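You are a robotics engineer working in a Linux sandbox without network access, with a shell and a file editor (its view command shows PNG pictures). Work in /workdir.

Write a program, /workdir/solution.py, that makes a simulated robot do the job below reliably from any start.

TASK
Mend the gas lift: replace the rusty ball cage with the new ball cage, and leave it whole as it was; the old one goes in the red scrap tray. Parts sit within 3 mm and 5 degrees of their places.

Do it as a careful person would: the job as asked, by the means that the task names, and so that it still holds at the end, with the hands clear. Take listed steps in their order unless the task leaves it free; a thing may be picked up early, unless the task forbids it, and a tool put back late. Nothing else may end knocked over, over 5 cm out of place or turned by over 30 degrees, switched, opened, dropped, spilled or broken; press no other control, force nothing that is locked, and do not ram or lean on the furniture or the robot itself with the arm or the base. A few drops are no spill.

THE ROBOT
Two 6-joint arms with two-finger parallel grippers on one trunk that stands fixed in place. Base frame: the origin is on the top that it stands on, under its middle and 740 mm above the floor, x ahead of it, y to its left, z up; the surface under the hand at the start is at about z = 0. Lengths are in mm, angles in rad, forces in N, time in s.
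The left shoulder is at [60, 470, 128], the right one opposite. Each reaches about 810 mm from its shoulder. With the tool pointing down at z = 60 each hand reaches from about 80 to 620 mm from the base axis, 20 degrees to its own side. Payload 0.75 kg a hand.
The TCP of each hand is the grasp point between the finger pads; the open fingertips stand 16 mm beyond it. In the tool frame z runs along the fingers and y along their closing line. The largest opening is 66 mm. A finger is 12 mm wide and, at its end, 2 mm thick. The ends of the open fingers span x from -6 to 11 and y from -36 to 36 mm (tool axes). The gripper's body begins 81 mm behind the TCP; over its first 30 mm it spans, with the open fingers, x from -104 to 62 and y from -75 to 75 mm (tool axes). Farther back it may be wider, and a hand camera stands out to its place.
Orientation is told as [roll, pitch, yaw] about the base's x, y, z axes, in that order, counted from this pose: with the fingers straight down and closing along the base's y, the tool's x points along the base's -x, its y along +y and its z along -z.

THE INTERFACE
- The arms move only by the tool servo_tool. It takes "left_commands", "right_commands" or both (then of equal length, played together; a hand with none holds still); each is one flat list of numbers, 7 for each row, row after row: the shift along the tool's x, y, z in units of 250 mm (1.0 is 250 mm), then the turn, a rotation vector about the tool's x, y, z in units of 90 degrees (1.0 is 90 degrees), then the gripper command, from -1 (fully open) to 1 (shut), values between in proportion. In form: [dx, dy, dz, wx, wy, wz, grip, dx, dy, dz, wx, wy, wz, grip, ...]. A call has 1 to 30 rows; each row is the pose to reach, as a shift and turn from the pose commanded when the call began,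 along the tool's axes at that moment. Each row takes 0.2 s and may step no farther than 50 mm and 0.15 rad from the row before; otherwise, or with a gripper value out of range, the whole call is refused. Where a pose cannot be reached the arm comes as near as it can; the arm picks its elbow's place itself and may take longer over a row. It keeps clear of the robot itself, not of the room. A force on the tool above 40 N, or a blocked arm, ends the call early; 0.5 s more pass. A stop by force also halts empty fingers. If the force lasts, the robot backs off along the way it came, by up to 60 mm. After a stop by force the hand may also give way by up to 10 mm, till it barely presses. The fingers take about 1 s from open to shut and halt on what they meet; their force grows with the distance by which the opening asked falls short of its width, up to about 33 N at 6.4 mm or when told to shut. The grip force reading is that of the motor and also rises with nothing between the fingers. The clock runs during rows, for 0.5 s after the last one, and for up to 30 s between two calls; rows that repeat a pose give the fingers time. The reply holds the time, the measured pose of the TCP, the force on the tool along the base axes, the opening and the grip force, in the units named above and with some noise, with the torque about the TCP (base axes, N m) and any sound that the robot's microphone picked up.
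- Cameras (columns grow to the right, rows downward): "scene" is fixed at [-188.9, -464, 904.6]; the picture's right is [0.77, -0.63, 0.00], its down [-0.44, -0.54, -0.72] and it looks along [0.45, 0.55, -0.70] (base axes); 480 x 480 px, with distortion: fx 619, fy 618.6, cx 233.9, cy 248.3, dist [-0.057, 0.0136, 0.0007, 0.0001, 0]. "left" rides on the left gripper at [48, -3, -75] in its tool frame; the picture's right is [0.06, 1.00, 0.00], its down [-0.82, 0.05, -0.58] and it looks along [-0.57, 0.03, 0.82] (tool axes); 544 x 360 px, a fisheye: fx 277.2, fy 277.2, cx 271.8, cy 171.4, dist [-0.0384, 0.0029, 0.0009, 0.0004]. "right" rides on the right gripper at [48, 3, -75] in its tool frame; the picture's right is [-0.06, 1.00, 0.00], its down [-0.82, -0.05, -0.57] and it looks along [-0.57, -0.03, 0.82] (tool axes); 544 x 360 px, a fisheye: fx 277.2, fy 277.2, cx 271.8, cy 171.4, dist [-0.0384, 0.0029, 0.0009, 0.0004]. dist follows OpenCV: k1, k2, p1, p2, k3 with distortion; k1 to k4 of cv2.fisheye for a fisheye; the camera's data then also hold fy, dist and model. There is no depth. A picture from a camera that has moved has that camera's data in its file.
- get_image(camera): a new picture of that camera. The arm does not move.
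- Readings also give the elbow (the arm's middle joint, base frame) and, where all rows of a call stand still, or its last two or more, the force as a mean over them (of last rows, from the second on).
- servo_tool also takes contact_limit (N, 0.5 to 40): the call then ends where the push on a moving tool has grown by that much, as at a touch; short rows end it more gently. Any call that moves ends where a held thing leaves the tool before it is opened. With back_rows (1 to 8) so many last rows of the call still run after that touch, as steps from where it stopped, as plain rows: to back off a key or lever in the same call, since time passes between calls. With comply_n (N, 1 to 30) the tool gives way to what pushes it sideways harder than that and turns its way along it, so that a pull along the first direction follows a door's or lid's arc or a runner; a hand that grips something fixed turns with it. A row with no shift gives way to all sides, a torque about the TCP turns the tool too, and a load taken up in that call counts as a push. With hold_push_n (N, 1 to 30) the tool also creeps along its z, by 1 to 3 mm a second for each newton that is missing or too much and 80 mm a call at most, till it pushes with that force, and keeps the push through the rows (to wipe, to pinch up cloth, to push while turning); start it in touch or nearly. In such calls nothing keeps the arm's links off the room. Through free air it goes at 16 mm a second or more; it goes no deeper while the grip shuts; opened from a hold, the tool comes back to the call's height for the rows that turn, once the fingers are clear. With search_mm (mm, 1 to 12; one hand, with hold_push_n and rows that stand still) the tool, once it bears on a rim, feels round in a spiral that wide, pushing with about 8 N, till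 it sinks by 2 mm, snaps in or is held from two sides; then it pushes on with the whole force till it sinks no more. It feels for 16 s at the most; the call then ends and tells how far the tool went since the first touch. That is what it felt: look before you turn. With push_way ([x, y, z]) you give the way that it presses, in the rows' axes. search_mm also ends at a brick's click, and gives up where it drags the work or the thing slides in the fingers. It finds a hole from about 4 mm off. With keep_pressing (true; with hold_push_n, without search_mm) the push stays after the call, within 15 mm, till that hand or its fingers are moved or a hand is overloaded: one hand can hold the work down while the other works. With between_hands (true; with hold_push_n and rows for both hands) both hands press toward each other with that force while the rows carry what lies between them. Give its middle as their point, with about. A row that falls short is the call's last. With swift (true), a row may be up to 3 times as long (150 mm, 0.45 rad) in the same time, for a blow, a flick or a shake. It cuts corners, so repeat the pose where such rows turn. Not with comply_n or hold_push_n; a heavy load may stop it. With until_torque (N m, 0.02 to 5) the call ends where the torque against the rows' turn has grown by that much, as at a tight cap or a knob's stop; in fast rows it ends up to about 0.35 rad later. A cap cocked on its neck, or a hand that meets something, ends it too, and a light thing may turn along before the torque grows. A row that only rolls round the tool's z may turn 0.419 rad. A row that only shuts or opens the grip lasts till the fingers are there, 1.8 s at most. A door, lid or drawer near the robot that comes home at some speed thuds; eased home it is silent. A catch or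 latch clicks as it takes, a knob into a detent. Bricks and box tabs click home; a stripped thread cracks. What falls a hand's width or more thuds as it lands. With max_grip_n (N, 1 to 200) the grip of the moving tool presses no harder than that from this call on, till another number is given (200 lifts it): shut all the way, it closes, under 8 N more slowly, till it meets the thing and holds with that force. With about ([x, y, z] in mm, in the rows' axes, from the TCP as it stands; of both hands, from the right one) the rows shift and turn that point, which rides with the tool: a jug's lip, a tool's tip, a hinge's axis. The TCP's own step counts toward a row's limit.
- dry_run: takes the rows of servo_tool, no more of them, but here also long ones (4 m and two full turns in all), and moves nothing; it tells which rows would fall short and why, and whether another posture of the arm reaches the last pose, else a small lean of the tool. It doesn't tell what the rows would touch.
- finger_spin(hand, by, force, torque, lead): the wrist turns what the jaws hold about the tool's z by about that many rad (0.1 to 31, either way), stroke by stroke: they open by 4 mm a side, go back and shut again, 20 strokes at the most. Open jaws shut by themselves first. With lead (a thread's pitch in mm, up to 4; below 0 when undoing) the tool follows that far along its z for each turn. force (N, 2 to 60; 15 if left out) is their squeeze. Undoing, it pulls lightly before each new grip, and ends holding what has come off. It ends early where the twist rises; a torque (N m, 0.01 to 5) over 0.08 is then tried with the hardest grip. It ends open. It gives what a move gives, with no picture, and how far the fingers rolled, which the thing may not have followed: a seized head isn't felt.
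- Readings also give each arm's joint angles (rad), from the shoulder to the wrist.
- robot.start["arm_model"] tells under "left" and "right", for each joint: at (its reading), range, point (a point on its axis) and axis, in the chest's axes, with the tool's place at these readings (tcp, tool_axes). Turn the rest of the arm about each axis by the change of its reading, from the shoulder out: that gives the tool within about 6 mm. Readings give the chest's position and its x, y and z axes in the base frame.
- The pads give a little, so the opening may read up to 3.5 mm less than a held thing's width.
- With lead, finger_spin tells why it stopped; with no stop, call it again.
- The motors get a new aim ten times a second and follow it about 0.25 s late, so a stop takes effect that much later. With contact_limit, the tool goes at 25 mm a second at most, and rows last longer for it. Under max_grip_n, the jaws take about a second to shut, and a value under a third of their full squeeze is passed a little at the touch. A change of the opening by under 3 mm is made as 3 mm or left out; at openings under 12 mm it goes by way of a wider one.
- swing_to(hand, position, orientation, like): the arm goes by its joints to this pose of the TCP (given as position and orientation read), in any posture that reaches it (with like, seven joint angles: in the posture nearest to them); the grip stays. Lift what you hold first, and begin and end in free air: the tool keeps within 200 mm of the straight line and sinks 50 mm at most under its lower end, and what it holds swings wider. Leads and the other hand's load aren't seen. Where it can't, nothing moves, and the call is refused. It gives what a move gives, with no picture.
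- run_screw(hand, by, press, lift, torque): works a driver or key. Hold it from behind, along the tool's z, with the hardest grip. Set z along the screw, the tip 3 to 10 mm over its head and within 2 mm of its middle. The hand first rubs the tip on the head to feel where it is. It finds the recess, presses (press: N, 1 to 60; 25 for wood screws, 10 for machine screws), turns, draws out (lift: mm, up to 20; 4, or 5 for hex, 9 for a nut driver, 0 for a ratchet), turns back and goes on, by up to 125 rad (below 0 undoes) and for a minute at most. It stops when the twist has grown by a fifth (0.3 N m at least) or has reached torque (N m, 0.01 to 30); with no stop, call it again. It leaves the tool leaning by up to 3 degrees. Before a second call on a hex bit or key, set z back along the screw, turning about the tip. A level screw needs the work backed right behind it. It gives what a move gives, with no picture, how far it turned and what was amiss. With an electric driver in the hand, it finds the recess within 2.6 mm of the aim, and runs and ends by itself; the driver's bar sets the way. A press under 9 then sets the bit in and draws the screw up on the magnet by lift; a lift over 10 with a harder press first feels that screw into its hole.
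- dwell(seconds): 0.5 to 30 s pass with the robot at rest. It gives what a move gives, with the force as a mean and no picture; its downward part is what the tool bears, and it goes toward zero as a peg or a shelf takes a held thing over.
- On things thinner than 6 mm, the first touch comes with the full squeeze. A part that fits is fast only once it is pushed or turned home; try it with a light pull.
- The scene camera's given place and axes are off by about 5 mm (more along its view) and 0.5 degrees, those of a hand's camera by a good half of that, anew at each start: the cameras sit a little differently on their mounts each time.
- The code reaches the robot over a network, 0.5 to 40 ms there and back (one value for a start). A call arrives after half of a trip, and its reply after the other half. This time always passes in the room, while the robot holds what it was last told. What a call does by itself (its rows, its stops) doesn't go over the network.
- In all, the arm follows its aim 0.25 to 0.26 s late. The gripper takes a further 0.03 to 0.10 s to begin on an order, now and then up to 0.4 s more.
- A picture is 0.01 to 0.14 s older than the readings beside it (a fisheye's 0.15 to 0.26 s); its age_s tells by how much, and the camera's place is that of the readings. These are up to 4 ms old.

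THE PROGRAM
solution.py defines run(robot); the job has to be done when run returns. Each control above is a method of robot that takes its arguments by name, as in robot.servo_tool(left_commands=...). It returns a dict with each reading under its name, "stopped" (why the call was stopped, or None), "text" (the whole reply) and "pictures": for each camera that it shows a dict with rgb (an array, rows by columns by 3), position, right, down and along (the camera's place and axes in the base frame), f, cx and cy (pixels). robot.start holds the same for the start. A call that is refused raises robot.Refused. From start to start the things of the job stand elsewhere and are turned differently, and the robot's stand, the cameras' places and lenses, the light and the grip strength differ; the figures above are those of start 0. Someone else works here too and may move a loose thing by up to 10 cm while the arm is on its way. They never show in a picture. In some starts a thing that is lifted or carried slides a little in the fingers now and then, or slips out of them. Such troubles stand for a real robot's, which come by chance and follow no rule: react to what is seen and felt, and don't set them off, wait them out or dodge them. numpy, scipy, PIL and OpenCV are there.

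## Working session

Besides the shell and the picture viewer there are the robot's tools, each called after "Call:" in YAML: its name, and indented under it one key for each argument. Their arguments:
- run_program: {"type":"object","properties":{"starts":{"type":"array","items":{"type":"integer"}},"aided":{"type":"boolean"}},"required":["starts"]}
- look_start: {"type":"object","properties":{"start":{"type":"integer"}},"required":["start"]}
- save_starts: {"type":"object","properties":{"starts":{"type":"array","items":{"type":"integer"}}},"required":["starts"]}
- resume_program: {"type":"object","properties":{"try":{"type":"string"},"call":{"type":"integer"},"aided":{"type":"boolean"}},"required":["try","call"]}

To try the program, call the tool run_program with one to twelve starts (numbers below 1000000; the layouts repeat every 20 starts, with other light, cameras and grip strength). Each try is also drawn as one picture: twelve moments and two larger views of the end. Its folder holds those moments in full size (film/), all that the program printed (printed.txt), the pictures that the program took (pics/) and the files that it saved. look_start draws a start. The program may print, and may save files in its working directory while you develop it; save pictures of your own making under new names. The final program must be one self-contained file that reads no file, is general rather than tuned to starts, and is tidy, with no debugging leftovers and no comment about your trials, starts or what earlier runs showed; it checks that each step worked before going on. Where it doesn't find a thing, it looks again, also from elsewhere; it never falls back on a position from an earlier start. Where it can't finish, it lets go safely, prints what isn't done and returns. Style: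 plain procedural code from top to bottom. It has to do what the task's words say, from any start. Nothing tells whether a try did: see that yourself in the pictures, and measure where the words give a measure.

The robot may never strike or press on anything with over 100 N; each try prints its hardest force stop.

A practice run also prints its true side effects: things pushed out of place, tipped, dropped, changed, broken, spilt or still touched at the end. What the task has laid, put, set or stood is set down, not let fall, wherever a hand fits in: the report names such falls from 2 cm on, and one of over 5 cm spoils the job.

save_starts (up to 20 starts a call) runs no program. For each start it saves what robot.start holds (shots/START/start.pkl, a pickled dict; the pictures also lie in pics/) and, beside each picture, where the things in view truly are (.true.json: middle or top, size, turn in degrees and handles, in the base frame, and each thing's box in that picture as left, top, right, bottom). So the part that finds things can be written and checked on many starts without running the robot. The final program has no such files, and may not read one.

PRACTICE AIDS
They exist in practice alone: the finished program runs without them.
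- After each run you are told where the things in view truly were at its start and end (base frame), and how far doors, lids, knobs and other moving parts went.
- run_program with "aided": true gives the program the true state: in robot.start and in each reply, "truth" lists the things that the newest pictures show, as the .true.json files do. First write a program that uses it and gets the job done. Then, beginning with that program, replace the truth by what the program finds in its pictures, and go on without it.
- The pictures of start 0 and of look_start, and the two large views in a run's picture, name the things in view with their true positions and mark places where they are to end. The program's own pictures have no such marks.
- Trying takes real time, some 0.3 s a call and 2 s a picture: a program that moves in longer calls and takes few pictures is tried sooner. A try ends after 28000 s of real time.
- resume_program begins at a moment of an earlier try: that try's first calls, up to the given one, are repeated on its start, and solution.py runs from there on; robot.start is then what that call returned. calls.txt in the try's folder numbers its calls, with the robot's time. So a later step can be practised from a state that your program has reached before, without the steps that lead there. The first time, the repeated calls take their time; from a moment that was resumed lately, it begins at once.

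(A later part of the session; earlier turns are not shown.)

```bash
cd /workdir && ls && wc -l src/*.py && cat src/a_base.py src/d_move.py
```

```text
__pycache__
dev
lg.sh
mk.sh
pics
runs
shots
solution.py
src
src_v1
src_v2
src_v3
src_v4
start0
v
  239 src/a_base.py
  171 src/b_vision.py
  133 src/c_find.py
  164 src/d_move.py
   85 src/dev.py
  390 src/e_job.py
 1182 total
"""Replaces the rusty ball cage of the gas lift with the new one, using the right arm and its camera.

Lengths are in mm, in the base frame. A part's foot is the middle of its underside."""
from itertools import islice
from types import SimpleNamespace

import cv2
import numpy as np
from scipy.spatial.transform import Rotation

UP = np.array([0., 0., 1.])

# The arm: its six moving joints, how far friction lets each trail its aim, how far each gives to the arm's weight per
# mm of lever, and how far each may be misread.
JOINTS = [0, 1, 3, 4, 5, 6]
FINE_JOINTS = [0, 2, 4]
PLAY = np.array([3., 17.5, 7., 5., 4.5, 4.]) / 1000
GIVE, BALANCED_LEVER = np.array([0, 7.5e-5, 1.7e-5, 0, 0, 0]), 220
FRICTION = 6.
MISREADING = np.radians([1.5, .5, .8, 3.5, 1.3, 3.])
DRIFT = np.radians([.25, .25, .3, .4, .4, .4])

# The hand, in tool axes: the middle of the fingertips, a finger's outline and edges, and balls that cover the hand.
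HOME_AXES = np.diag([-1., 1., -1.])
FULL_OPENING = 66.
TIP = np.array([2.5, 0., 16.])
FINGER_OUTLINE = np.array([[8.5, -.8, 16], [8.5, 3, 16], [17, 24, -28], [26, 8, -34], [26, 40, -40], [0, 90, -70],
                           [-30, 60, -70], [-33, 6, -65], [-3, -.8, 16]])
FINGER_EDGES = np.array([[[6.7, 0, 16], [-1.7, 0, 16]], [[-2.4, 0, 15], [-19.4, 4.75, -30]],
                         [[7.4, 1.85, 16], [13.4, 16.7, -16]]])
BODY_BALLS = np.array([[x, y, -101, 20] for x in np.linspace(-88, 46, 5) for y in np.linspace(-59, 59, 5)])
FINGER_BALLS = np.array([[0, y * side, z, r] for side in (-1, 1)
                         for y, z, r in ((0, 6, 12), (22, 6, 14), (40, -25, 22), (45, -60, 25))] + [[48, 0, -75, 25]])

# The bench: the robot's trunk (x, y, radius, top), the TCP's height for crossing, and poses to look from (distance and
# azimuth from the shoulder, dip). Counted from the lift: the walls behind it and to its right, and the leaflet's corner.
TRUNK = [[0, 0, 55, 45], [0, 0, 30, 2000]]
CRUISE = 292.
LOOKOUTS = [(435, 58, 90), (430, 38, 90), (340, 70, 60), (400, 78, 90), (330, 58, 90), (330, 30, 90), (270, 80, 90),
            (220, 10, 90), (400, 8, 90), (220, 45, 90), (300, 40, 60), (300, 8, 60)]
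BACK_WALL, SIDE_WALL = 363, -490
LEAFLET, LEAFLET_FACING = np.array([171, 7, 0]), np.array([-.89, 0, .46])
TRAY_FLOOR, PEG_SEAT = 4, 19

# The lift: its plate, and the profiles (radius, height) of its clamp and of what stays on it.
PLATE = np.array([[56, 60.6, 8], [-56, 60.6, 8], [-56, -60.6, 8], [56, -60.6, 8]])
CLAMP = [(36, 9), (36, 60)]
ROD_TOP = 249.5
ROD = [(4, 216), (4, ROD_TOP - 1), (3, ROD_TOP)]
CORE = [[(14, 60), (14, 148)], [(5, 150), (5, 196)], [(11, 200), (11, 212)], [(13, 212), (13, 216)], ROD]

# The loose parts: heights of foot and top on the lift, diameter, profile inside the bevels, radius of the hole, height
# of the fingertips' hold, and tint.
GREY = (.32, .33, .35)
PARTS = {
    'cap': (225, 260, 54, [(27, 0), (27, 27.7), (23.1, 35)], 0, 12, GREY),
    'clip': (238, 248, 22, [(10.4, .4), (10.4, 9.6)], 4.3, 2, (.505, .39, .105)),
    'brass washer': (233, 237, 28, [(13.8, .2), (13.8, 3.8)], 4.6, .3, (.445, .38, .175)),
    'column': (73, 233, 50, [(25, 0), (25, 115), (23.1, 159.5)], 4.6, 105, GREY),
    'fibre washer': (226, 229.5, 24, [(11.9, .1), (11.9, 3.4)], 4.6, 1.6, (.565, .23, .205)),
    'race': (222, 226, 26, [(12.8, .2), (12.8, 3.8)], 4.6, .4, GREY),
    'rusty cage': (216, 222, 24, [(11.6, .7), (11.6, 5.3)], 4.6, 2, (.47, .305, .225)),
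    'new cage': (216, 222, 24, [(11.6, .7), (11.6, 5.3)], 4.6, 1, GREY),
}
COVERING = ['cap', 'clip', 'brass washer', 'column', 'fibre washer', 'race']
PUSH_FITS = ('clip', 'cap')

# Where the column has little room: its foot's height before and after, and the height of the point to keep on the axis.
COLUMN_NARROWS = [(241, 220, 0), (161, 143, 0), (102, 66, 105)]


class Trouble(Exception):
    """The job cannot go on."""


class Missed(Exception):
    """A part is not where, or not held as, it should be; the step is worth another try."""


class Slipped(Missed):
    """The held part has left the fingers."""


# ---------------------------------------------------------------- geometry

def unit(v):
    return np.asarray(v, float) / np.linalg.norm(v)


def turn(vector):
    return cv2.Rodrigues(np.asarray(vector, float))[0]


def turn_of(R):
    return Rotation.from_matrix(R).as_rotvec()


def at_height(p, z):
    return np.array([p[0], p[1], z], float)


def level(azimuth):
    return np.array([np.cos(np.radians(azimuth)), np.sin(np.radians(azimuth)), 0.])


def tool_axes(azimuth, dip=90.):
    """The fingers point toward the azimuth and dip below level (degrees); they close on a level line."""
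    z = level(azimuth) * np.cos(np.radians(dip)) - UP * np.sin(np.radians(dip))
    y = level(azimuth + 90)
    return np.column_stack([np.cross(y, z), y, z])


# ---------------------------------------------------------------- the arm

def make_arm(robot, hand):
    model, chest = robot.start['arm_model'][hand], np.array(robot.start['chest position'], float)
    arm = SimpleNamespace(
        robot=robot, hand=hand, zero=np.array(model['at'])[JOINTS], limits=np.array(model['range'])[JOINTS],
        points=np.array(model['point'])[JOINTS] + chest, axes=[unit(model['axis'][j]) for j in JOINTS],
        tcp=np.array(model['tcp']) + chest, tool=Rotation.from_matrix(np.array(model['tool_axes']).T).as_matrix(),
        offset=np.zeros(6), sag=np.zeros(6), way=np.zeros(6), grip=-1., held=None, snapped=False)
    take_reading(arm, robot.start)
    arm.motor, arm.home = arm.q, (arm.p, arm.R)
    camera = robot.start['pictures'][hand]
    arm.eye = arm.R.T @ (camera['position'] - arm.p)
    arm.lens = turn(turn_of(arm.R.T @ np.column_stack([camera['right'], camera['down'], camera['along']])))
    return arm


def forward(arm, q):
    """Place and axes of the TCP, the Jacobian, and the joints' places."""
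    R, shift, points, axes = np.eye(3), np.zeros(3), [], []
    for point, axis, angle in zip(arm.points, arm.axes, q - arm.zero):
        points.append(R @ point + shift)
        axes.append(R @ axis)
        Q = turn(axis * angle)
        shift, R = shift + R @ (point - Q @ point), R @ Q
    p, points, axes = R @ arm.tcp + shift, np.array(points), np.array(axes)
    return p, R @ arm.tool, np.vstack([np.cross(axes, p - points).T, axes.T]), points


def inverse(arm, p, R, q):
    """Motor angles that truly put the TCP there, or None."""
    weight = np.array([1, 1, 1, 200, 200, 200.])
    for _ in range(40):
        p1, R1, J, _ = forward(arm, q + arm.offset)
        miss, J = np.r_[p - p1, turn_of(R @ R1.T)] * weight, J * weight[:, None]
        if np.abs(miss).max() < .02:
            return q
        change = np.linalg.solve(J.T @ J + 25 * np.eye(6), J.T @ miss)
        q = np.clip(q + change * min(1, .3 / np.abs(change).max()), arm.limits[:, 0] + .05, arm.limits[:, 1] - .05)
    return None


def take_reading(arm, reply):
    """Fuses the read pose and joint angles into one set of motor angles."""
    def read(name):
        return np.array(reply[f'{arm.hand}_{name}'], float)
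    q = read('joint angles')[JOINTS]
    p, R, J, _ = forward(arm, q)
    read_axes = Rotation.from_euler('xyz', read('orientation')).as_matrix() @ HOME_AXES
    weight = 1 / np.array([.08, .08, .08, .002, .002, .002])
    miss, J = np.r_[read('position') - p, turn_of(read_axes @ R.T)] * weight, J * weight[:, None]
    arm.q = q + np.linalg.solve(J.T @ J + np.eye(6) / .0012 ** 2, J.T @ miss)
    arm.reply, arm.force, arm.width = reply, read('ft_force'), float(read('gripper_width'))
    arm.snapped |= 'snap' in reply['text']
    set_offset(arm, arm.offset)


def set_offset(arm, offset):
    """The offset is what the true joint angles have beyond the read ones."""
    arm.offset = offset
    arm.p, arm.R, arm.J, _ = forward(arm, arm.q + offset)


def drive(arm, aims):
    """Plays motor aims as rows, with rows put in between long steps. Tells whether they all ran."""
    rows = []
    for start, end in zip([arm.motor] + aims, aims):
        (p0, R0), (p1, R1) = forward(arm, start)[:2], forward(arm, end)[:2]
        count = 1 + int(max(np.linalg.norm(p1 - p0) / 45, np.linalg.norm(turn_of(R0.T @ R1)) / .135))
        rows += [start + (end - start) * k / count for k in range(1, count + 1)]
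    for first in range(0, len(rows), 30):
        (p0, R0), numbers = forward(arm, arm.motor)[:2], []
        for arm.motor in rows[first:first + 30]:
            p, R = forward(arm, arm.motor)[:2]
            numbers += [*(R0.T @ (p - p0) / 250), *(turn_of(R0.T @ R) / (np.pi / 2)), arm.grip]
        take_reading(arm, arm.robot.servo_tool(**{f'{arm.hand}_commands': [float(x) for x in numbers]}))
        if arm.reply['stopped'] or 'approached as far' in arm.reply['text']:
            arm.motor, arm.way = arm.q, np.zeros(6)
            return False
    return True


def centred(arm, q):
    """The motor aims that leave each joint at these angles in the middle of its play."""
    return q + arm.sag + GIVE * (forward(arm, q)[2][2] + BALANCED_LEVER)


def follow(arm, path):
    """Moves along motor angles, leading each joint by its play, and learns how the joints sag."""
    start = arm.q
    ways = np.clip(np.diff([start] + path, axis=0) / .0005, -1, 1)
    aims = [centred(arm, q) + PLAY * way for q, way in zip(path, ways)]
    taut = ways[-1] * np.isin(range(6), FINE_JOINTS)
    if not drive(arm, [centred(arm, start) + .8 * PLAY * ways[0], *aims, aims[-1], centred(arm, path[-1]) + PLAY * taut]):
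        return False
    arm.way = taut
    arm.sag = np.clip(arm.sag + np.where((arm.q - start) * ways[-1] > .01, .4, .15) * (path[-1] - arm.q), -.04, .04)
    return True


def nudge(arm, point, shift):
    """Shifts a point of the tool a little, by the three joints with the least play."""
    J = (arm.J[:3] + np.cross(arm.J[3:].T, arm.R @ point).T)[:, FINE_JOINTS]
    angles = np.zeros(6)
    angles[FINE_JOINTS] = np.linalg.solve(J, shift)
    angles[FINE_JOINTS] *= np.abs(angles[FINE_JOINTS]) * np.linalg.norm(J, axis=0) > .1
    way = np.where(angles == 0, arm.way, np.sign(angles))
    aim, arm.way = arm.motor + angles + .8 * PLAY * (way - arm.way), way
    return drive(arm, [aim])


def set_grip(arm, opening):
    arm.grip = 1 - 2 * min(opening, FULL_OPENING) / FULL_OPENING
    drive(arm, [arm.motor] * 2)


def place_of(arm, point):
    return arm.p + arm.R @ point


def bearing(arm, p):
    """The azimuth of a place as seen from the shoulder, in degrees."""
    return np.degrees(np.arctan2(*(p - arm.points[0])[1::-1]))


def around_shoulder(arm, distance, azimuth, z):
    return at_height(arm.points[0] + distance * level(azimuth), z)


# ---------------------------------------------------------------- moving about

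def obstacles(site):
    """Rows of x, y, radius and top for the upright things that the arm must keep clear of."""
    rows = list(TRUNK)
    if site.centre is not None:
        rows += [[*site.centre[:2], 48, 62], [*site.centre[:2], 14, ROD_TOP]]
        rows += [[*site.centre[:2], part.radius, part.top] for part in site.stack]
    rows += [[*part.place[:2], part.radius, part.place[2] + part.height]
             for part in site.parts.values() if part.place is not None]
    return np.array(rows, float)


def clearance(arm, site, q, with_fingers):
    """The least gap between the room and the forearm and hand, with or without the fingers and their load."""
    p, R, _, joints = forward(arm, q + arm.offset)
    hand = [BODY_BALLS, FINGER_BALLS] if with_fingers else [BODY_BALLS]
    if with_fingers and arm.held:
        part = arm.held
        hand.append([[*(part.foot + part.axis * z), part.radius] for z in np.arange(.8 * part.radius, part.height + 15, 20)])
    hand = np.concatenate(hand)
    links = np.r_[np.linspace(joints[2], joints[4], 12), np.linspace(joints[4], p - 110 * R[:, 2], 3)]
    X, radii = np.r_[p + hand[:, :3] @ R.T, links], np.r_[hand[:, 3], np.full(len(links), 35.)]
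    things = obstacles(site)
    beside = np.linalg.norm(X[:, None, :2] - things[:, :2], axis=2) - things[:, 2]
    gaps = [np.hypot(beside.clip(0), (X[:, 2:] - things[:, 3]).clip(0)).min(1)]
    if site.centre is not None:
        X = X - site.centre
        gaps += [BACK_WALL - X[:, 0], X[:, 1] - SIDE_WALL,
                 np.hypot(((X - LEAFLET) @ LEAFLET_FACING).clip(0), (LEAFLET[1] - X[:, 1]).clip(0))]
    return (np.min(gaps, axis=0) - radii).min()


def straight(arm, q, p, R, stride=30.):
    """Motor angles along the straight line from q to a pose, or None."""
    p0, R0 = forward(arm, q + arm.offset)[:2]
    swing = turn_of(R0.T @ R)
    count, path = 1 + int(max(np.linalg.norm(p - p0) / stride, np.linalg.norm(swing) / .09)), []
    for k in range(1, count + 1):
        q = inverse(arm, p0 + (p - p0) * k / count, R0 @ turn(swing * k / count), q)
        if q is None:
            return None
        path.append(q)
    return path


def reaching(arm, p, R):
    """Motor angles for a pose in the arm's usual posture, or None."""
    return inverse(arm, p, R, np.r_[np.radians(bearing(arm, p)), .3, 1.2, 0, 1.5, 0])


def ladder(arm, p, R, skew):
    """Corners that lead from a pose to the height for crossing: straight up, and on inward where that is out of reach.

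    Close to the shoulder they lead outward, or the elbow would swing back too far."""
    cruise, inward = CRUISE + (arm.held.hold if arm.held else 0), -level(bearing(arm, p) + skew)
    if np.linalg.norm((p - arm.points[0])[:2]) < 240 and p[2] < cruise - 60:
        return [(p + 40 * UP, R), (around_shoulder(arm, 260, bearing(arm, p) + skew, cruise), R)]
    upward = [at_height(p, z) for z in np.arange(cruise, p[2], -30.)]
    slanted = [at_height(p + inward * distance, cruise) for distance in range(20, 300, 20)]
    corners = []
    for choices in (upward, slanted):
        if p[2] < cruise and not any(corner[2] == cruise for corner in corners):
            corners += islice((c for c in choices if reaching(arm, c + 8 * UP, R) is not None), 1)
    return [(corner, R) for corner in corners]


def route(arm, site, p, R):
    """Motor angles along a clear way to a pose, or None: direct if it is short, else up, across and down."""
    best = min(5, clearance(arm, site, arm.q, False) - 1), None
    for skew in [None] * int(np.linalg.norm((p - arm.p)[:2]) < 160) + [0, 20, -20, 40, -40]:
        corners = [] if skew is None else ladder(arm, arm.p, arm.R, skew) + ladder(arm, p, R, skew)[::-1]
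        path, gap = [arm.q], np.inf
        for corner in corners + [(p, R)]:
            sideways = np.linalg.norm((corner[0] - forward(arm, path[-1] + arm.offset)[0])[:2]) > 6
            leg = straight(arm, path[-1], *corner)
            if leg is None:
                break
            path, gap = path + leg, min(gap, *(clearance(arm, site, q, sideways) for q in leg))
        else:
            if gap > 15:
                return path[1:]
            if gap > best[0]:
                best = gap, path[1:]
    return best[1]


def check_moved(arm, done):
    part = arm.held
    if part and arm.width < part.width - 6:
        arm.held, part.place = None, at_height(place_of(arm, part.foot), 0)
        raise Slipped('it slipped out of the fingers')
    if not done:
        raise Missed('the arm was stopped on its way')


def travel(arm, site, point, target, R):
    """Brings a point of the tool to the target, clear of everything. Tells whether there was a way."""
    path = route(arm, site, target - R @ point, R)
    if path:
        check_moved(arm, follow(arm, path))
    return bool(path)


def must_travel(arm, site, point, target, R):
    if not travel(arm, site, point, target, R):
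        raise Trouble(f'there is no clear way to {np.round(target)}')


def slide(arm, point, target, R=None, stride=12.):
    """Brings a point of the tool straight to the target, where the way is known to be clear."""
    R = arm.R if R is None else R
    path = straight(arm, arm.q, target - R @ point, R, stride)
    if path is None:
        raise Trouble(f'{np.round(target)} is out of reach')
    check_moved(arm, follow(arm, path))


def rise(arm, height):
    slide(arm, TIP, place_of(arm, TIP) + height * UP)


def descend(arm, point, target, press=6., step=2.2):
    """Lowers a point of the tool to the target in short steps, steering it sideways on the way.

    Tells whether it came to bear on something, or snapped in, first. Friction shows in the force, so what counts is
    the force's rise together with the way that the tool owes its commands."""
    free, owed, arm.snapped = [max(arm.force[2], FRICTION)], 0., False
    while True:
        miss, before = target - place_of(arm, point), arm.p[2]
        if miss[2] > -.5:
            return False
        left = max(-miss[2] - min(owed, 1.5), .6)
        down = left / max(round(left / step), 1)
        check_moved(arm, nudge(arm, point, at_height(.7 * miss, -down)))
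        sunk = before - arm.p[2]
        owed, push = max(owed + down - sunk, 0), arm.force[2] - max(free[-5:])
        if arm.snapped or sunk < .6 * down and push + owed / 2 > press:
            return True
        if sunk > .6 * down and push < 2:
            free, owed = free + [arm.force[2]], min(owed, 1)


def ease(arm):
    """Takes the push off the tool without lifting it."""
    arm.way = np.zeros(6)
    drive(arm, [np.where(np.isin(range(6), FINE_JOINTS), centred(arm, arm.q), arm.motor)])


def choose_axes(arm, site, target, dips, headroom=120):
    """The plainest orientation in which the fingertips reach a place with room to spare, or None."""
    best = -np.inf, None
    for dip in dips:
        for swivel in (0, 20, -20, 40, -40, 60, -60, 80, -80, 100, -100):
            R = tool_axes(bearing(arm, target) + swivel, dip)
            postures = [reaching(arm, target + z * UP - R @ TIP, R) for z in (-12, headroom / 2, headroom)]
            if all(q is not None for q in postures):
                gap = min(clearance(arm, site, q, False) for q in postures)
                merit = min(gap, 30) - abs(swivel) / 8 - (dips[0] - dip) / 3
                if gap > 8 and merit > best[0]:
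                    best = merit, R
    return best[1]
```

```bash
cd /workdir && cat src/e_job.py
```

```text
# ---------------------------------------------------------------- looking about

def make_part(name):
    seat, top, width, profile, hole, hold, colour = PARTS[name]
    column = name == 'column'
    return SimpleNamespace(name=name, seat=seat, top=top, width=width, profile=profile, hole=hole, hold=hold,
                           tint=np.array(colour), radius=profile[0][0], height=profile[-1][1], ring=top - seat < 12,
                           dip=60 if column else 90, point=TIP - [0, 0, 5 * column], place=None)


def lookouts(arm, site, near=None):
    """Pictures from one place after another: first over a given place and round it, then over the whole table."""
    poses = [(around_shoulder(arm, distance, azimuth, 280), dip) for distance, azimuth, dip in LOOKOUTS]
    if near is not None:
        out, side = level(bearing(arm, near)), level(bearing(arm, near) + 90)
        poses = [(near + a * out + b * side + z * UP, 90)
                 for a, b, z in ((-10, 0, 70), (0, 0, 170), (-70, 70, 170), (-70, -70, 170))] + poses
    for place, dip in poses:
        if travel(arm, site, TIP, place, tool_axes(bearing(arm, place), dip)):
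            yield look(arm)


def gaze(pic):
    """The middle and the reach of what a picture shows of the table in front of the fingers."""
    ray = unit(pic.axes @ [0, -.25, 1])
    distance = -pic.eye[2] / ray[2]
    return pic.eye + distance * ray, .75 * distance


def find_lift(arm, site):
    """Calibrates the camera, notes the table's colour, and finds the lift by its cap and plate."""
    for distance, azimuth in ((240, 15), (280, 25), (220, 0)):
        must_travel(arm, site, TIP, around_shoulder(arm, distance, azimuth, 240), tool_axes(azimuth))
        pic = look(arm)
        if calibrate_camera(arm, pic):
            break
    else:
        raise Trouble("the hand's camera does not show the fingers clearly")
    site.table = np.median(tint(pic.rgb[20:120, 170:370]), axis=(0, 1))
    cap = site.parts['cap']
    for distance, azimuth, dip in LOOKOUTS:
        if dip == 90 and travel(arm, site, TIP, around_shoulder(arm, distance, azimuth, 300), tool_axes(azimuth)):
            pic = look(arm)
            for foot in search(pic, cap, at_height(arm.p + 60 * level(azimuth), cap.seat), 160):
                site.centre = at_height(foot, 0)
                site.yaw, site.spread = plate_yaw(pic, site.centre), np.diag(np.r_[MISREADING, 20, 20, .06])
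                x, share, spread = fit_lift(arm, pic, site, (36, 8))
                if share > .6:
                    return adopt(arm, pic, site, x, spread)
            site.centre = None
    raise Trouble('the gas lift was not found')


def look_at_lift(arm, site):
    """A picture of the lift, from which the arm's true pose is corrected."""
    pic = look(arm)
    for reaches in ((), (10,), (24, 8)):
        x, share, spread = fit_lift(arm, pic, site, reaches)
        if share > .5:
            adopt(arm, pic, site, x, spread)
            return pic
    raise Missed('the lift does not look as it should')


def share_of(colour, pic, spot, radius):
    """How much of what shows of a round patch has this colour; all of it if nothing shows."""
    rgb, valid, X = top_view(pic, spot, radius, radius / 16)
    inside = valid & (np.linalg.norm(X - spot, axis=2) < radius)
    return np.mean(np.linalg.norm(tint(rgb[inside]) - colour, axis=1) < .07) if inside.sum() > 50 else 1.


def resembles(pic, site, part, foot, axis):
    """Whether the thing at this place lies on the bench, is no other known part, and has this part's colour."""
    face, bench = (sample(pic.rgb, pixels(pic, circle(*ring)[0])[None])[0]
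                   for ring in ((foot + part.height * axis, axis, .7 * part.radius), (at_height(foot, 0), UP, 45)))
    pale = np.mean(face) > 1.25 * np.median(bench.mean(1))
    others = [other.place for other in site.parts.values()
              if other is not part and other.ring == part.ring and other.place is not None]
    return (np.linalg.norm(np.median(tint(face), axis=0) - part.tint) < .08 and share_of(site.table, pic, foot, 70) > .15
            and pale == {'new cage': True, 'race': False}.get(part.name, pale)
            and all(np.linalg.norm((foot - place)[:2]) > 15 for place in others)
            and np.linalg.norm((foot - site.centre)[:2]) > CLAMP[0][0])


def guesses_on_edge(pic, site, part, around, reach):
    """Feet and axes that a ring standing on its edge might have, from the patches of its colour and size."""
    rgb, valid, X = top_view(pic, at_height(around, part.radius), reach, 1.)
    alike = valid & (np.linalg.norm(tint(rgb) - part.tint, axis=2) < np.linalg.norm(tint(rgb) - site.table, axis=2))
    for blob in cv2.findContours(alike.astype(np.uint8), cv2.RETR_EXTERNAL, cv2.CHAIN_APPROX_SIMPLE)[0]:
        (column, row), size, _ = cv2.minAreaRect(blob)
        if 1.5 * part.radius < max(size) < 3.5 * part.radius and min(size) > 2:
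            middle = X[round(row), round(column)]
            for yaw in range(0, 180, 15):
                axis = level(yaw) * np.sign(level(yaw) @ (pic.eye - middle))
                yield middle - part.height / 2 * axis, axis


def identify(pic, site, part, around, reach):
    """The foot and axis of a part that the picture shows within reach of a place, or None twice."""
    guesses = [(foot, UP) for z in [0] + [PEG_SEAT] * (part.name == 'new cage')
               for foot in search(pic, part, at_height(around, z), reach)]
    guesses += guesses_on_edge(pic, site, part, around, reach) if part.ring else []
    best = -np.inf, None, None
    for guess, axis in guesses:
        foot, _, share = fit_part(pic, part, guess, axis, (6, 1.5, .02))
        merit = share + .1 * axis[2] - np.linalg.norm(foot - around) / 1500
        if share > .5 and merit > best[0] and resembles(pic, site, part, foot, axis):
            best = merit, at_height(foot, guess[2]), axis
    return best[1:]


def spot_tray(arm, pic):
    """The spot that lies deepest inside what a picture shows of the red tray, that depth, and the tray's tint."""
    middle, reach = gaze(pic)
    rgb, valid, X = top_view(pic, at_height(middle, 14), reach, 2)
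    colour, load = tint(rgb), [(place_of(arm, arm.held.foot), arm.R @ arm.held.axis, arm.held.profile)]
    red = (colour[..., 0] > .5) & (colour[..., 1] < colour[..., 2] + .07) & valid
    red[red] = ~hidden(X[red], pic.eye, load)
    depth = 2 * cv2.distanceTransform(np.pad(red, 1).astype(np.uint8), cv2.DIST_L2, 5)[1:-1, 1:-1]
    deepest = depth > depth.max() - 5
    return at_height(np.median(X[deepest], axis=0), TRAY_FLOOR), depth.max(), np.median(colour[deepest], axis=0)


# ---------------------------------------------------------------- handling the parts

def open_for(arm, part):
    set_grip(arm, part.width + 13)


def topple(arm, part, foot, axis):
    """Pushes over a ring that stands on its edge, with the shut fingertips."""
    start = at_height(foot - 20 * axis, 1.3 * part.radius)
    set_grip(arm, 0)
    slide(arm, TIP, at_height(start, place_of(arm, TIP)[2]))
    slide(arm, TIP, start)
    slide(arm, TIP, start + (22 + part.height) * axis, stride=4)
    rise(arm, 30)
    open_for(arm, part)


def find_part(arm, site, part):
    """Finds a loose part, lays it flat if need be, and leaves the fingers above it. Gives the tool's axes for taking it."""
    expected = part.place
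    for pic in lookouts(arm, site, None if expected is None else expected + part.height * UP):
        foot, axis = identify(pic, site, part, *gaze(pic))
        for _ in range(6):
            if foot is None:
                break
            part.place = foot
            R = choose_axes(arm, site, foot + part.hold * UP, [part.dip], 70)
            if R is None or not travel(arm, site, part.point, foot + (part.height + 30) * UP, R):
                break
            foot, axis = identify(look(arm), site, part, foot, 45)
            if foot is not None and np.linalg.norm(foot - part.place) < 10:
                if axis[2]:
                    part.place = foot
                    return R
                topple(arm, part, foot, axis)
        part.place = expected
    raise Trouble(f'the {part.name} was not found within reach')


def feel_top(arm, site, part, press=6.):
    """Feels the height of the lift's top, and how far that is above this part's place. The first touch fixes the heights."""
    above = at_height(site.centre, max(ROD_TOP, part.top) + 14)
    R = tool_axes(bearing(arm, above))
    open_for(arm, part)
    must_travel(arm, site, TIP, above, R)
    look_at_lift(arm, site)
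    if part.top < ROD_TOP - 5:
        slide(arm, TIP, at_height(site.centre, part.top + 13), R)
    set_grip(arm, 14)
    touched = descend(arm, TIP, at_height(site.centre, part.top - 9), press)
    height, posture = place_of(arm, TIP)[2], arm.q
    ease(arm)
    open_for(arm, part)
    if site.touch is None:
        if not touched or abs(height - part.top) > 7:
            raise Missed('its top is not felt where it is seen')
        site.touch = posture
        return height, 0.
    return height, height - part.top


def grasp(arm, part, foot, R, flat):
    """Lowers the open fingers round a part and shuts them; round a flat one, till they touch what it lies on."""
    if place_of(arm, part.point)[2] > foot[2] + part.hold + 18:
        slide(arm, part.point, foot + (part.hold + 12) * UP, R)
    if part.name == 'column':
        foot = fit_part(look(arm), part, foot, UP, (4, 3, .005), reach=16)[0]
    if descend(arm, part.point, foot + (-8 if flat else part.hold) * UP):
        ease(arm)
        foot = at_height(foot, place_of(arm, TIP)[2] - .3) if flat else foot
    part.foot, part.axis = arm.R.T @ (at_height(place_of(arm, part.point), foot[2]) - arm.p), arm.R.T @ UP
    set_grip(arm, 0)
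    width, too_deep = arm.width, foot[2] + part.hold - place_of(arm, part.point)[2]
    if not -4.5 < width - part.width < 1 or part.ring and not flat and too_deep > 1.2:
        open_for(arm, part)
        rise(arm, part.height - part.hold + 20)
        raise Missed(f'the fingers did not shut squarely on it ({width:.1f} mm)')
    arm.held, part.place = part, None


def measure_load(arm, pic):
    """Measures how the held part sits in the fingers."""
    part = arm.held
    for spread, reach in (((1.5, .8, .03), 6), ((4, 4, .15), 24)):
        foot, axis, share = fit_part(pic, part, place_of(arm, part.foot), arm.R @ part.axis, spread, reach=reach)
        if share > .5:
            part.foot, part.axis = arm.R.T @ (foot - arm.p), arm.R.T @ axis
            return


def release(arm):
    part, arm.held = arm.held, None
    ease(arm)
    open_for(arm, part)


def upright(arm, R):
    """Tool axes near the given ones in which the held part stands upright."""
    return turn(np.cross(R @ arm.held.axis, UP)) @ R


def take_off(arm, site, part):
    """Takes the topmost part off the lift. One that is missing may have clung inside the column and dropped out of it."""
    height, excess = feel_top(arm, site, part)
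    if excess < -2:
        site.stack.remove(part)
        part.place = site.parts['column'].place if part.place is None else part.place
        slide(arm, TIP, at_height(site.centre, ROD_TOP + 14))
        raise Missed('it is not on the lift')
    foot = at_height(site.centre, height - part.top + part.seat)
    R = tool_axes(bearing(arm, foot), part.dip)
    if part.name == 'column':
        rise(arm, 30)
        slide(arm, part.point, at_height(foot, ROD_TOP + 20), R)
    grasp(arm, part, foot, R, part.name == 'brass washer')
    slide(arm, part.foot, at_height(place_of(arm, part.foot), ROD_TOP + 14), R)
    site.stack.remove(part)


def pick_up(arm, site, part):
    """Takes a part from where it lies, first moving the column away if that stands over it."""
    column = site.parts['column']
    if part.ring and part.place is not None and column.place is not None and np.linalg.norm(part.place - column.place) < 60:
        carry(arm, site, column, park)
    open_for(arm, part)
    R = find_part(arm, site, part)
    grasp(arm, part, part.place, R, part.ring and part.place[2] == 0)
    rise(arm, 35)


def set_down(arm, site, spot, R, colour):
    """Lowers the held part onto a place and lets go, if the place is bare and has this colour. Tells whether it did."""
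    part = arm.held
    if R is None or not travel(arm, site, part.foot, spot + 110 * UP, R):
        return False
    pic = look(arm)
    measure_load(arm, pic)
    if part.dip == 90 and share_of(colour, pic, spot - 5 * level(bearing(arm, spot)), 22) < .9:
        return False
    slide(arm, part.foot, spot + 14 * UP, upright(arm, R) if part.name == 'column' else R, 30)
    if not descend(arm, part.foot, spot - 12 * UP) or place_of(arm, part.foot)[2] > spot[2] + 12:
        rise(arm, 40)
        return False
    part.place = at_height(place_of(arm, part.foot), spot[2])
    release(arm)
    rise(arm, part.height - part.hold + 25)
    return True


def park(arm, site):
    """Sets the held part down on a free place of the table; the tall column beyond the others, with more room."""
    part = arm.held
    distances, first, room = ((420, 480), 10, 85) if part.name == 'column' else ((250, 315, 190), 0, 36)
    for distance in distances:
        for azimuth in [*range(first, 66, 2), *range(first - 2, -16, -2)]:
            spot, things = around_shoulder(arm, distance, azimuth, 0), obstacles(site)
            if (np.linalg.norm(things[:, :2] - spot[:2], axis=1) > things[:, 2] + part.radius + room).all():
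                if set_down(arm, site, spot, choose_axes(arm, site, spot + part.hold * UP, [part.dip]), site.table):
                    return
    raise Trouble(f'there is no free place for the {part.name}')


def scrap(arm, site):
    """Sets the held part down in the scrap tray."""
    for enough in (36, 28, 22):
        for pic in lookouts(arm, site):
            spot, depth, colour = spot_tray(arm, pic)
            if depth > enough:
                if set_down(arm, site, spot, choose_axes(arm, site, spot, [90, 75, 60]), colour):
                    return
                break
    raise Trouble('the scrap tray was not found within reach')


def pass_narrow(arm, site, R, top, bottom, height):
    """Feels the held part's way down the lift's axis, trying again a little aside where it meets an edge."""
    part = arm.held
    point = part.foot + height * part.axis
    for attempt in range(6 if part.name == 'column' else 4):
        axis = site.centre + height * UP + level(137 * attempt) * min(attempt, 1) * (.9 if part.ring else 1.8)
        if attempt or part.name == 'column':
            slide(arm, point, axis + top * UP, R)
        if not descend(arm, point, axis + bottom * UP, 7) or place_of(arm, part.foot)[2] < part.seat + 6.5:
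            return True
    return False


def lower_onto_lift(arm, site, R):
    """Lowers the held part from above the rod to its seat, and presses it home if it is a push fit."""
    part = arm.held
    narrows = COLUMN_NARROWS if part.name == 'column' else [(ROD_TOP + 9, part.seat - 7, 0)]
    if not all(pass_narrow(arm, site, R, *narrow) for narrow in narrows):
        slide(arm, part.foot, at_height(site.centre, ROD_TOP + 22), R)
        raise Missed('it does not go down to its seat')
    if part.name in PUSH_FITS and not arm.snapped:
        descend(arm, part.foot, at_height(site.centre, part.seat - 3), 22)
    release(arm)


def put_on(arm, site):
    """Puts the held part on the lift and feels whether it sits at its height."""
    part, azimuth = arm.held, bearing(arm, site.centre)
    R, above = tool_axes(azimuth, part.dip), at_height(site.centre, ROD_TOP + 22)
    column = part.name == 'column'
    must_travel(arm, site, part.foot, above - 110 * column * (level(azimuth) + level(azimuth + 90)), R)
    measure_load(arm, look_at_lift(arm, site))
    if column:
        R = upright(arm, R)
        slide(arm, part.foot, above, R)
    try:
        lower_onto_lift(arm, site, R)
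    except Slipped:
        open_for(arm, part)
    loose = part.name in PUSH_FITS and not arm.snapped
    site.stack.append(part)
    slide(arm, TIP, at_height(place_of(arm, TIP), max(ROD_TOP, part.top) + 14))
    excess = feel_top(arm, site, part, 44 if loose else 6)[1]
    slide(arm, TIP, at_height(site.centre, max(ROD_TOP, part.top) + 14))
    part.place = None if excess > -2 else site.centre
    if abs(excess) > 1.5:
        raise Missed(f"the lift's top is {excess:.1f} mm off")


def carry(arm, site, part, deliver):
    """Takes a part from the lift or the table and delivers it, beginning anew where a step fails."""
    for _ in range(10):
        try:
            if arm.held is None:
                (take_off if part in site.stack else pick_up)(arm, site, part)
            return deliver(arm, site)
        except Missed as missed:
            print(f'{part.name}: {missed}; trying again')
    raise Trouble(f'the {part.name} could not be moved')


def withdraw(arm, site):
    """Sets down whatever is still held and takes the hand back to where it began."""
    try:
        if arm.held:
            park(arm, site)
        travel(arm, site, np.zeros(3), *arm.home)
    except (Trouble, Missed, arm.robot.Refused) as trouble:
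        print('The hand could not be withdrawn:', trouble)


# ---------------------------------------------------------------- the job

def run(robot):
    arm = make_arm(robot, 'right')
    parts = {name: make_part(name) for name in PARTS}
    site = SimpleNamespace(parts=parts, stack=[parts[name] for name in ['rusty cage'] + COVERING[::-1]],
                           centre=None, offset=arm.offset, touch=None)
    steps = [(name, park) for name in COVERING] + [('rusty cage', scrap)]
    steps += [(name, put_on) for name in ['new cage'] + COVERING[::-1]]
    try:
        find_lift(arm, site)
        while steps:
            name, deliver = steps[0]
            carry(arm, site, parts[name], deliver)
            del steps[0]
        print('Done: the new ball cage is in, the lift is whole, and the rusty cage lies in the scrap tray.')
    except (Trouble, Missed, robot.Refused) as trouble:
        print(f'Stopped: {trouble}.')
        print('Not done:', ', '.join(f"{deliver.__name__.replace('_', ' ')} the {name}" for name, deliver in steps))
    withdraw(arm, site)
```

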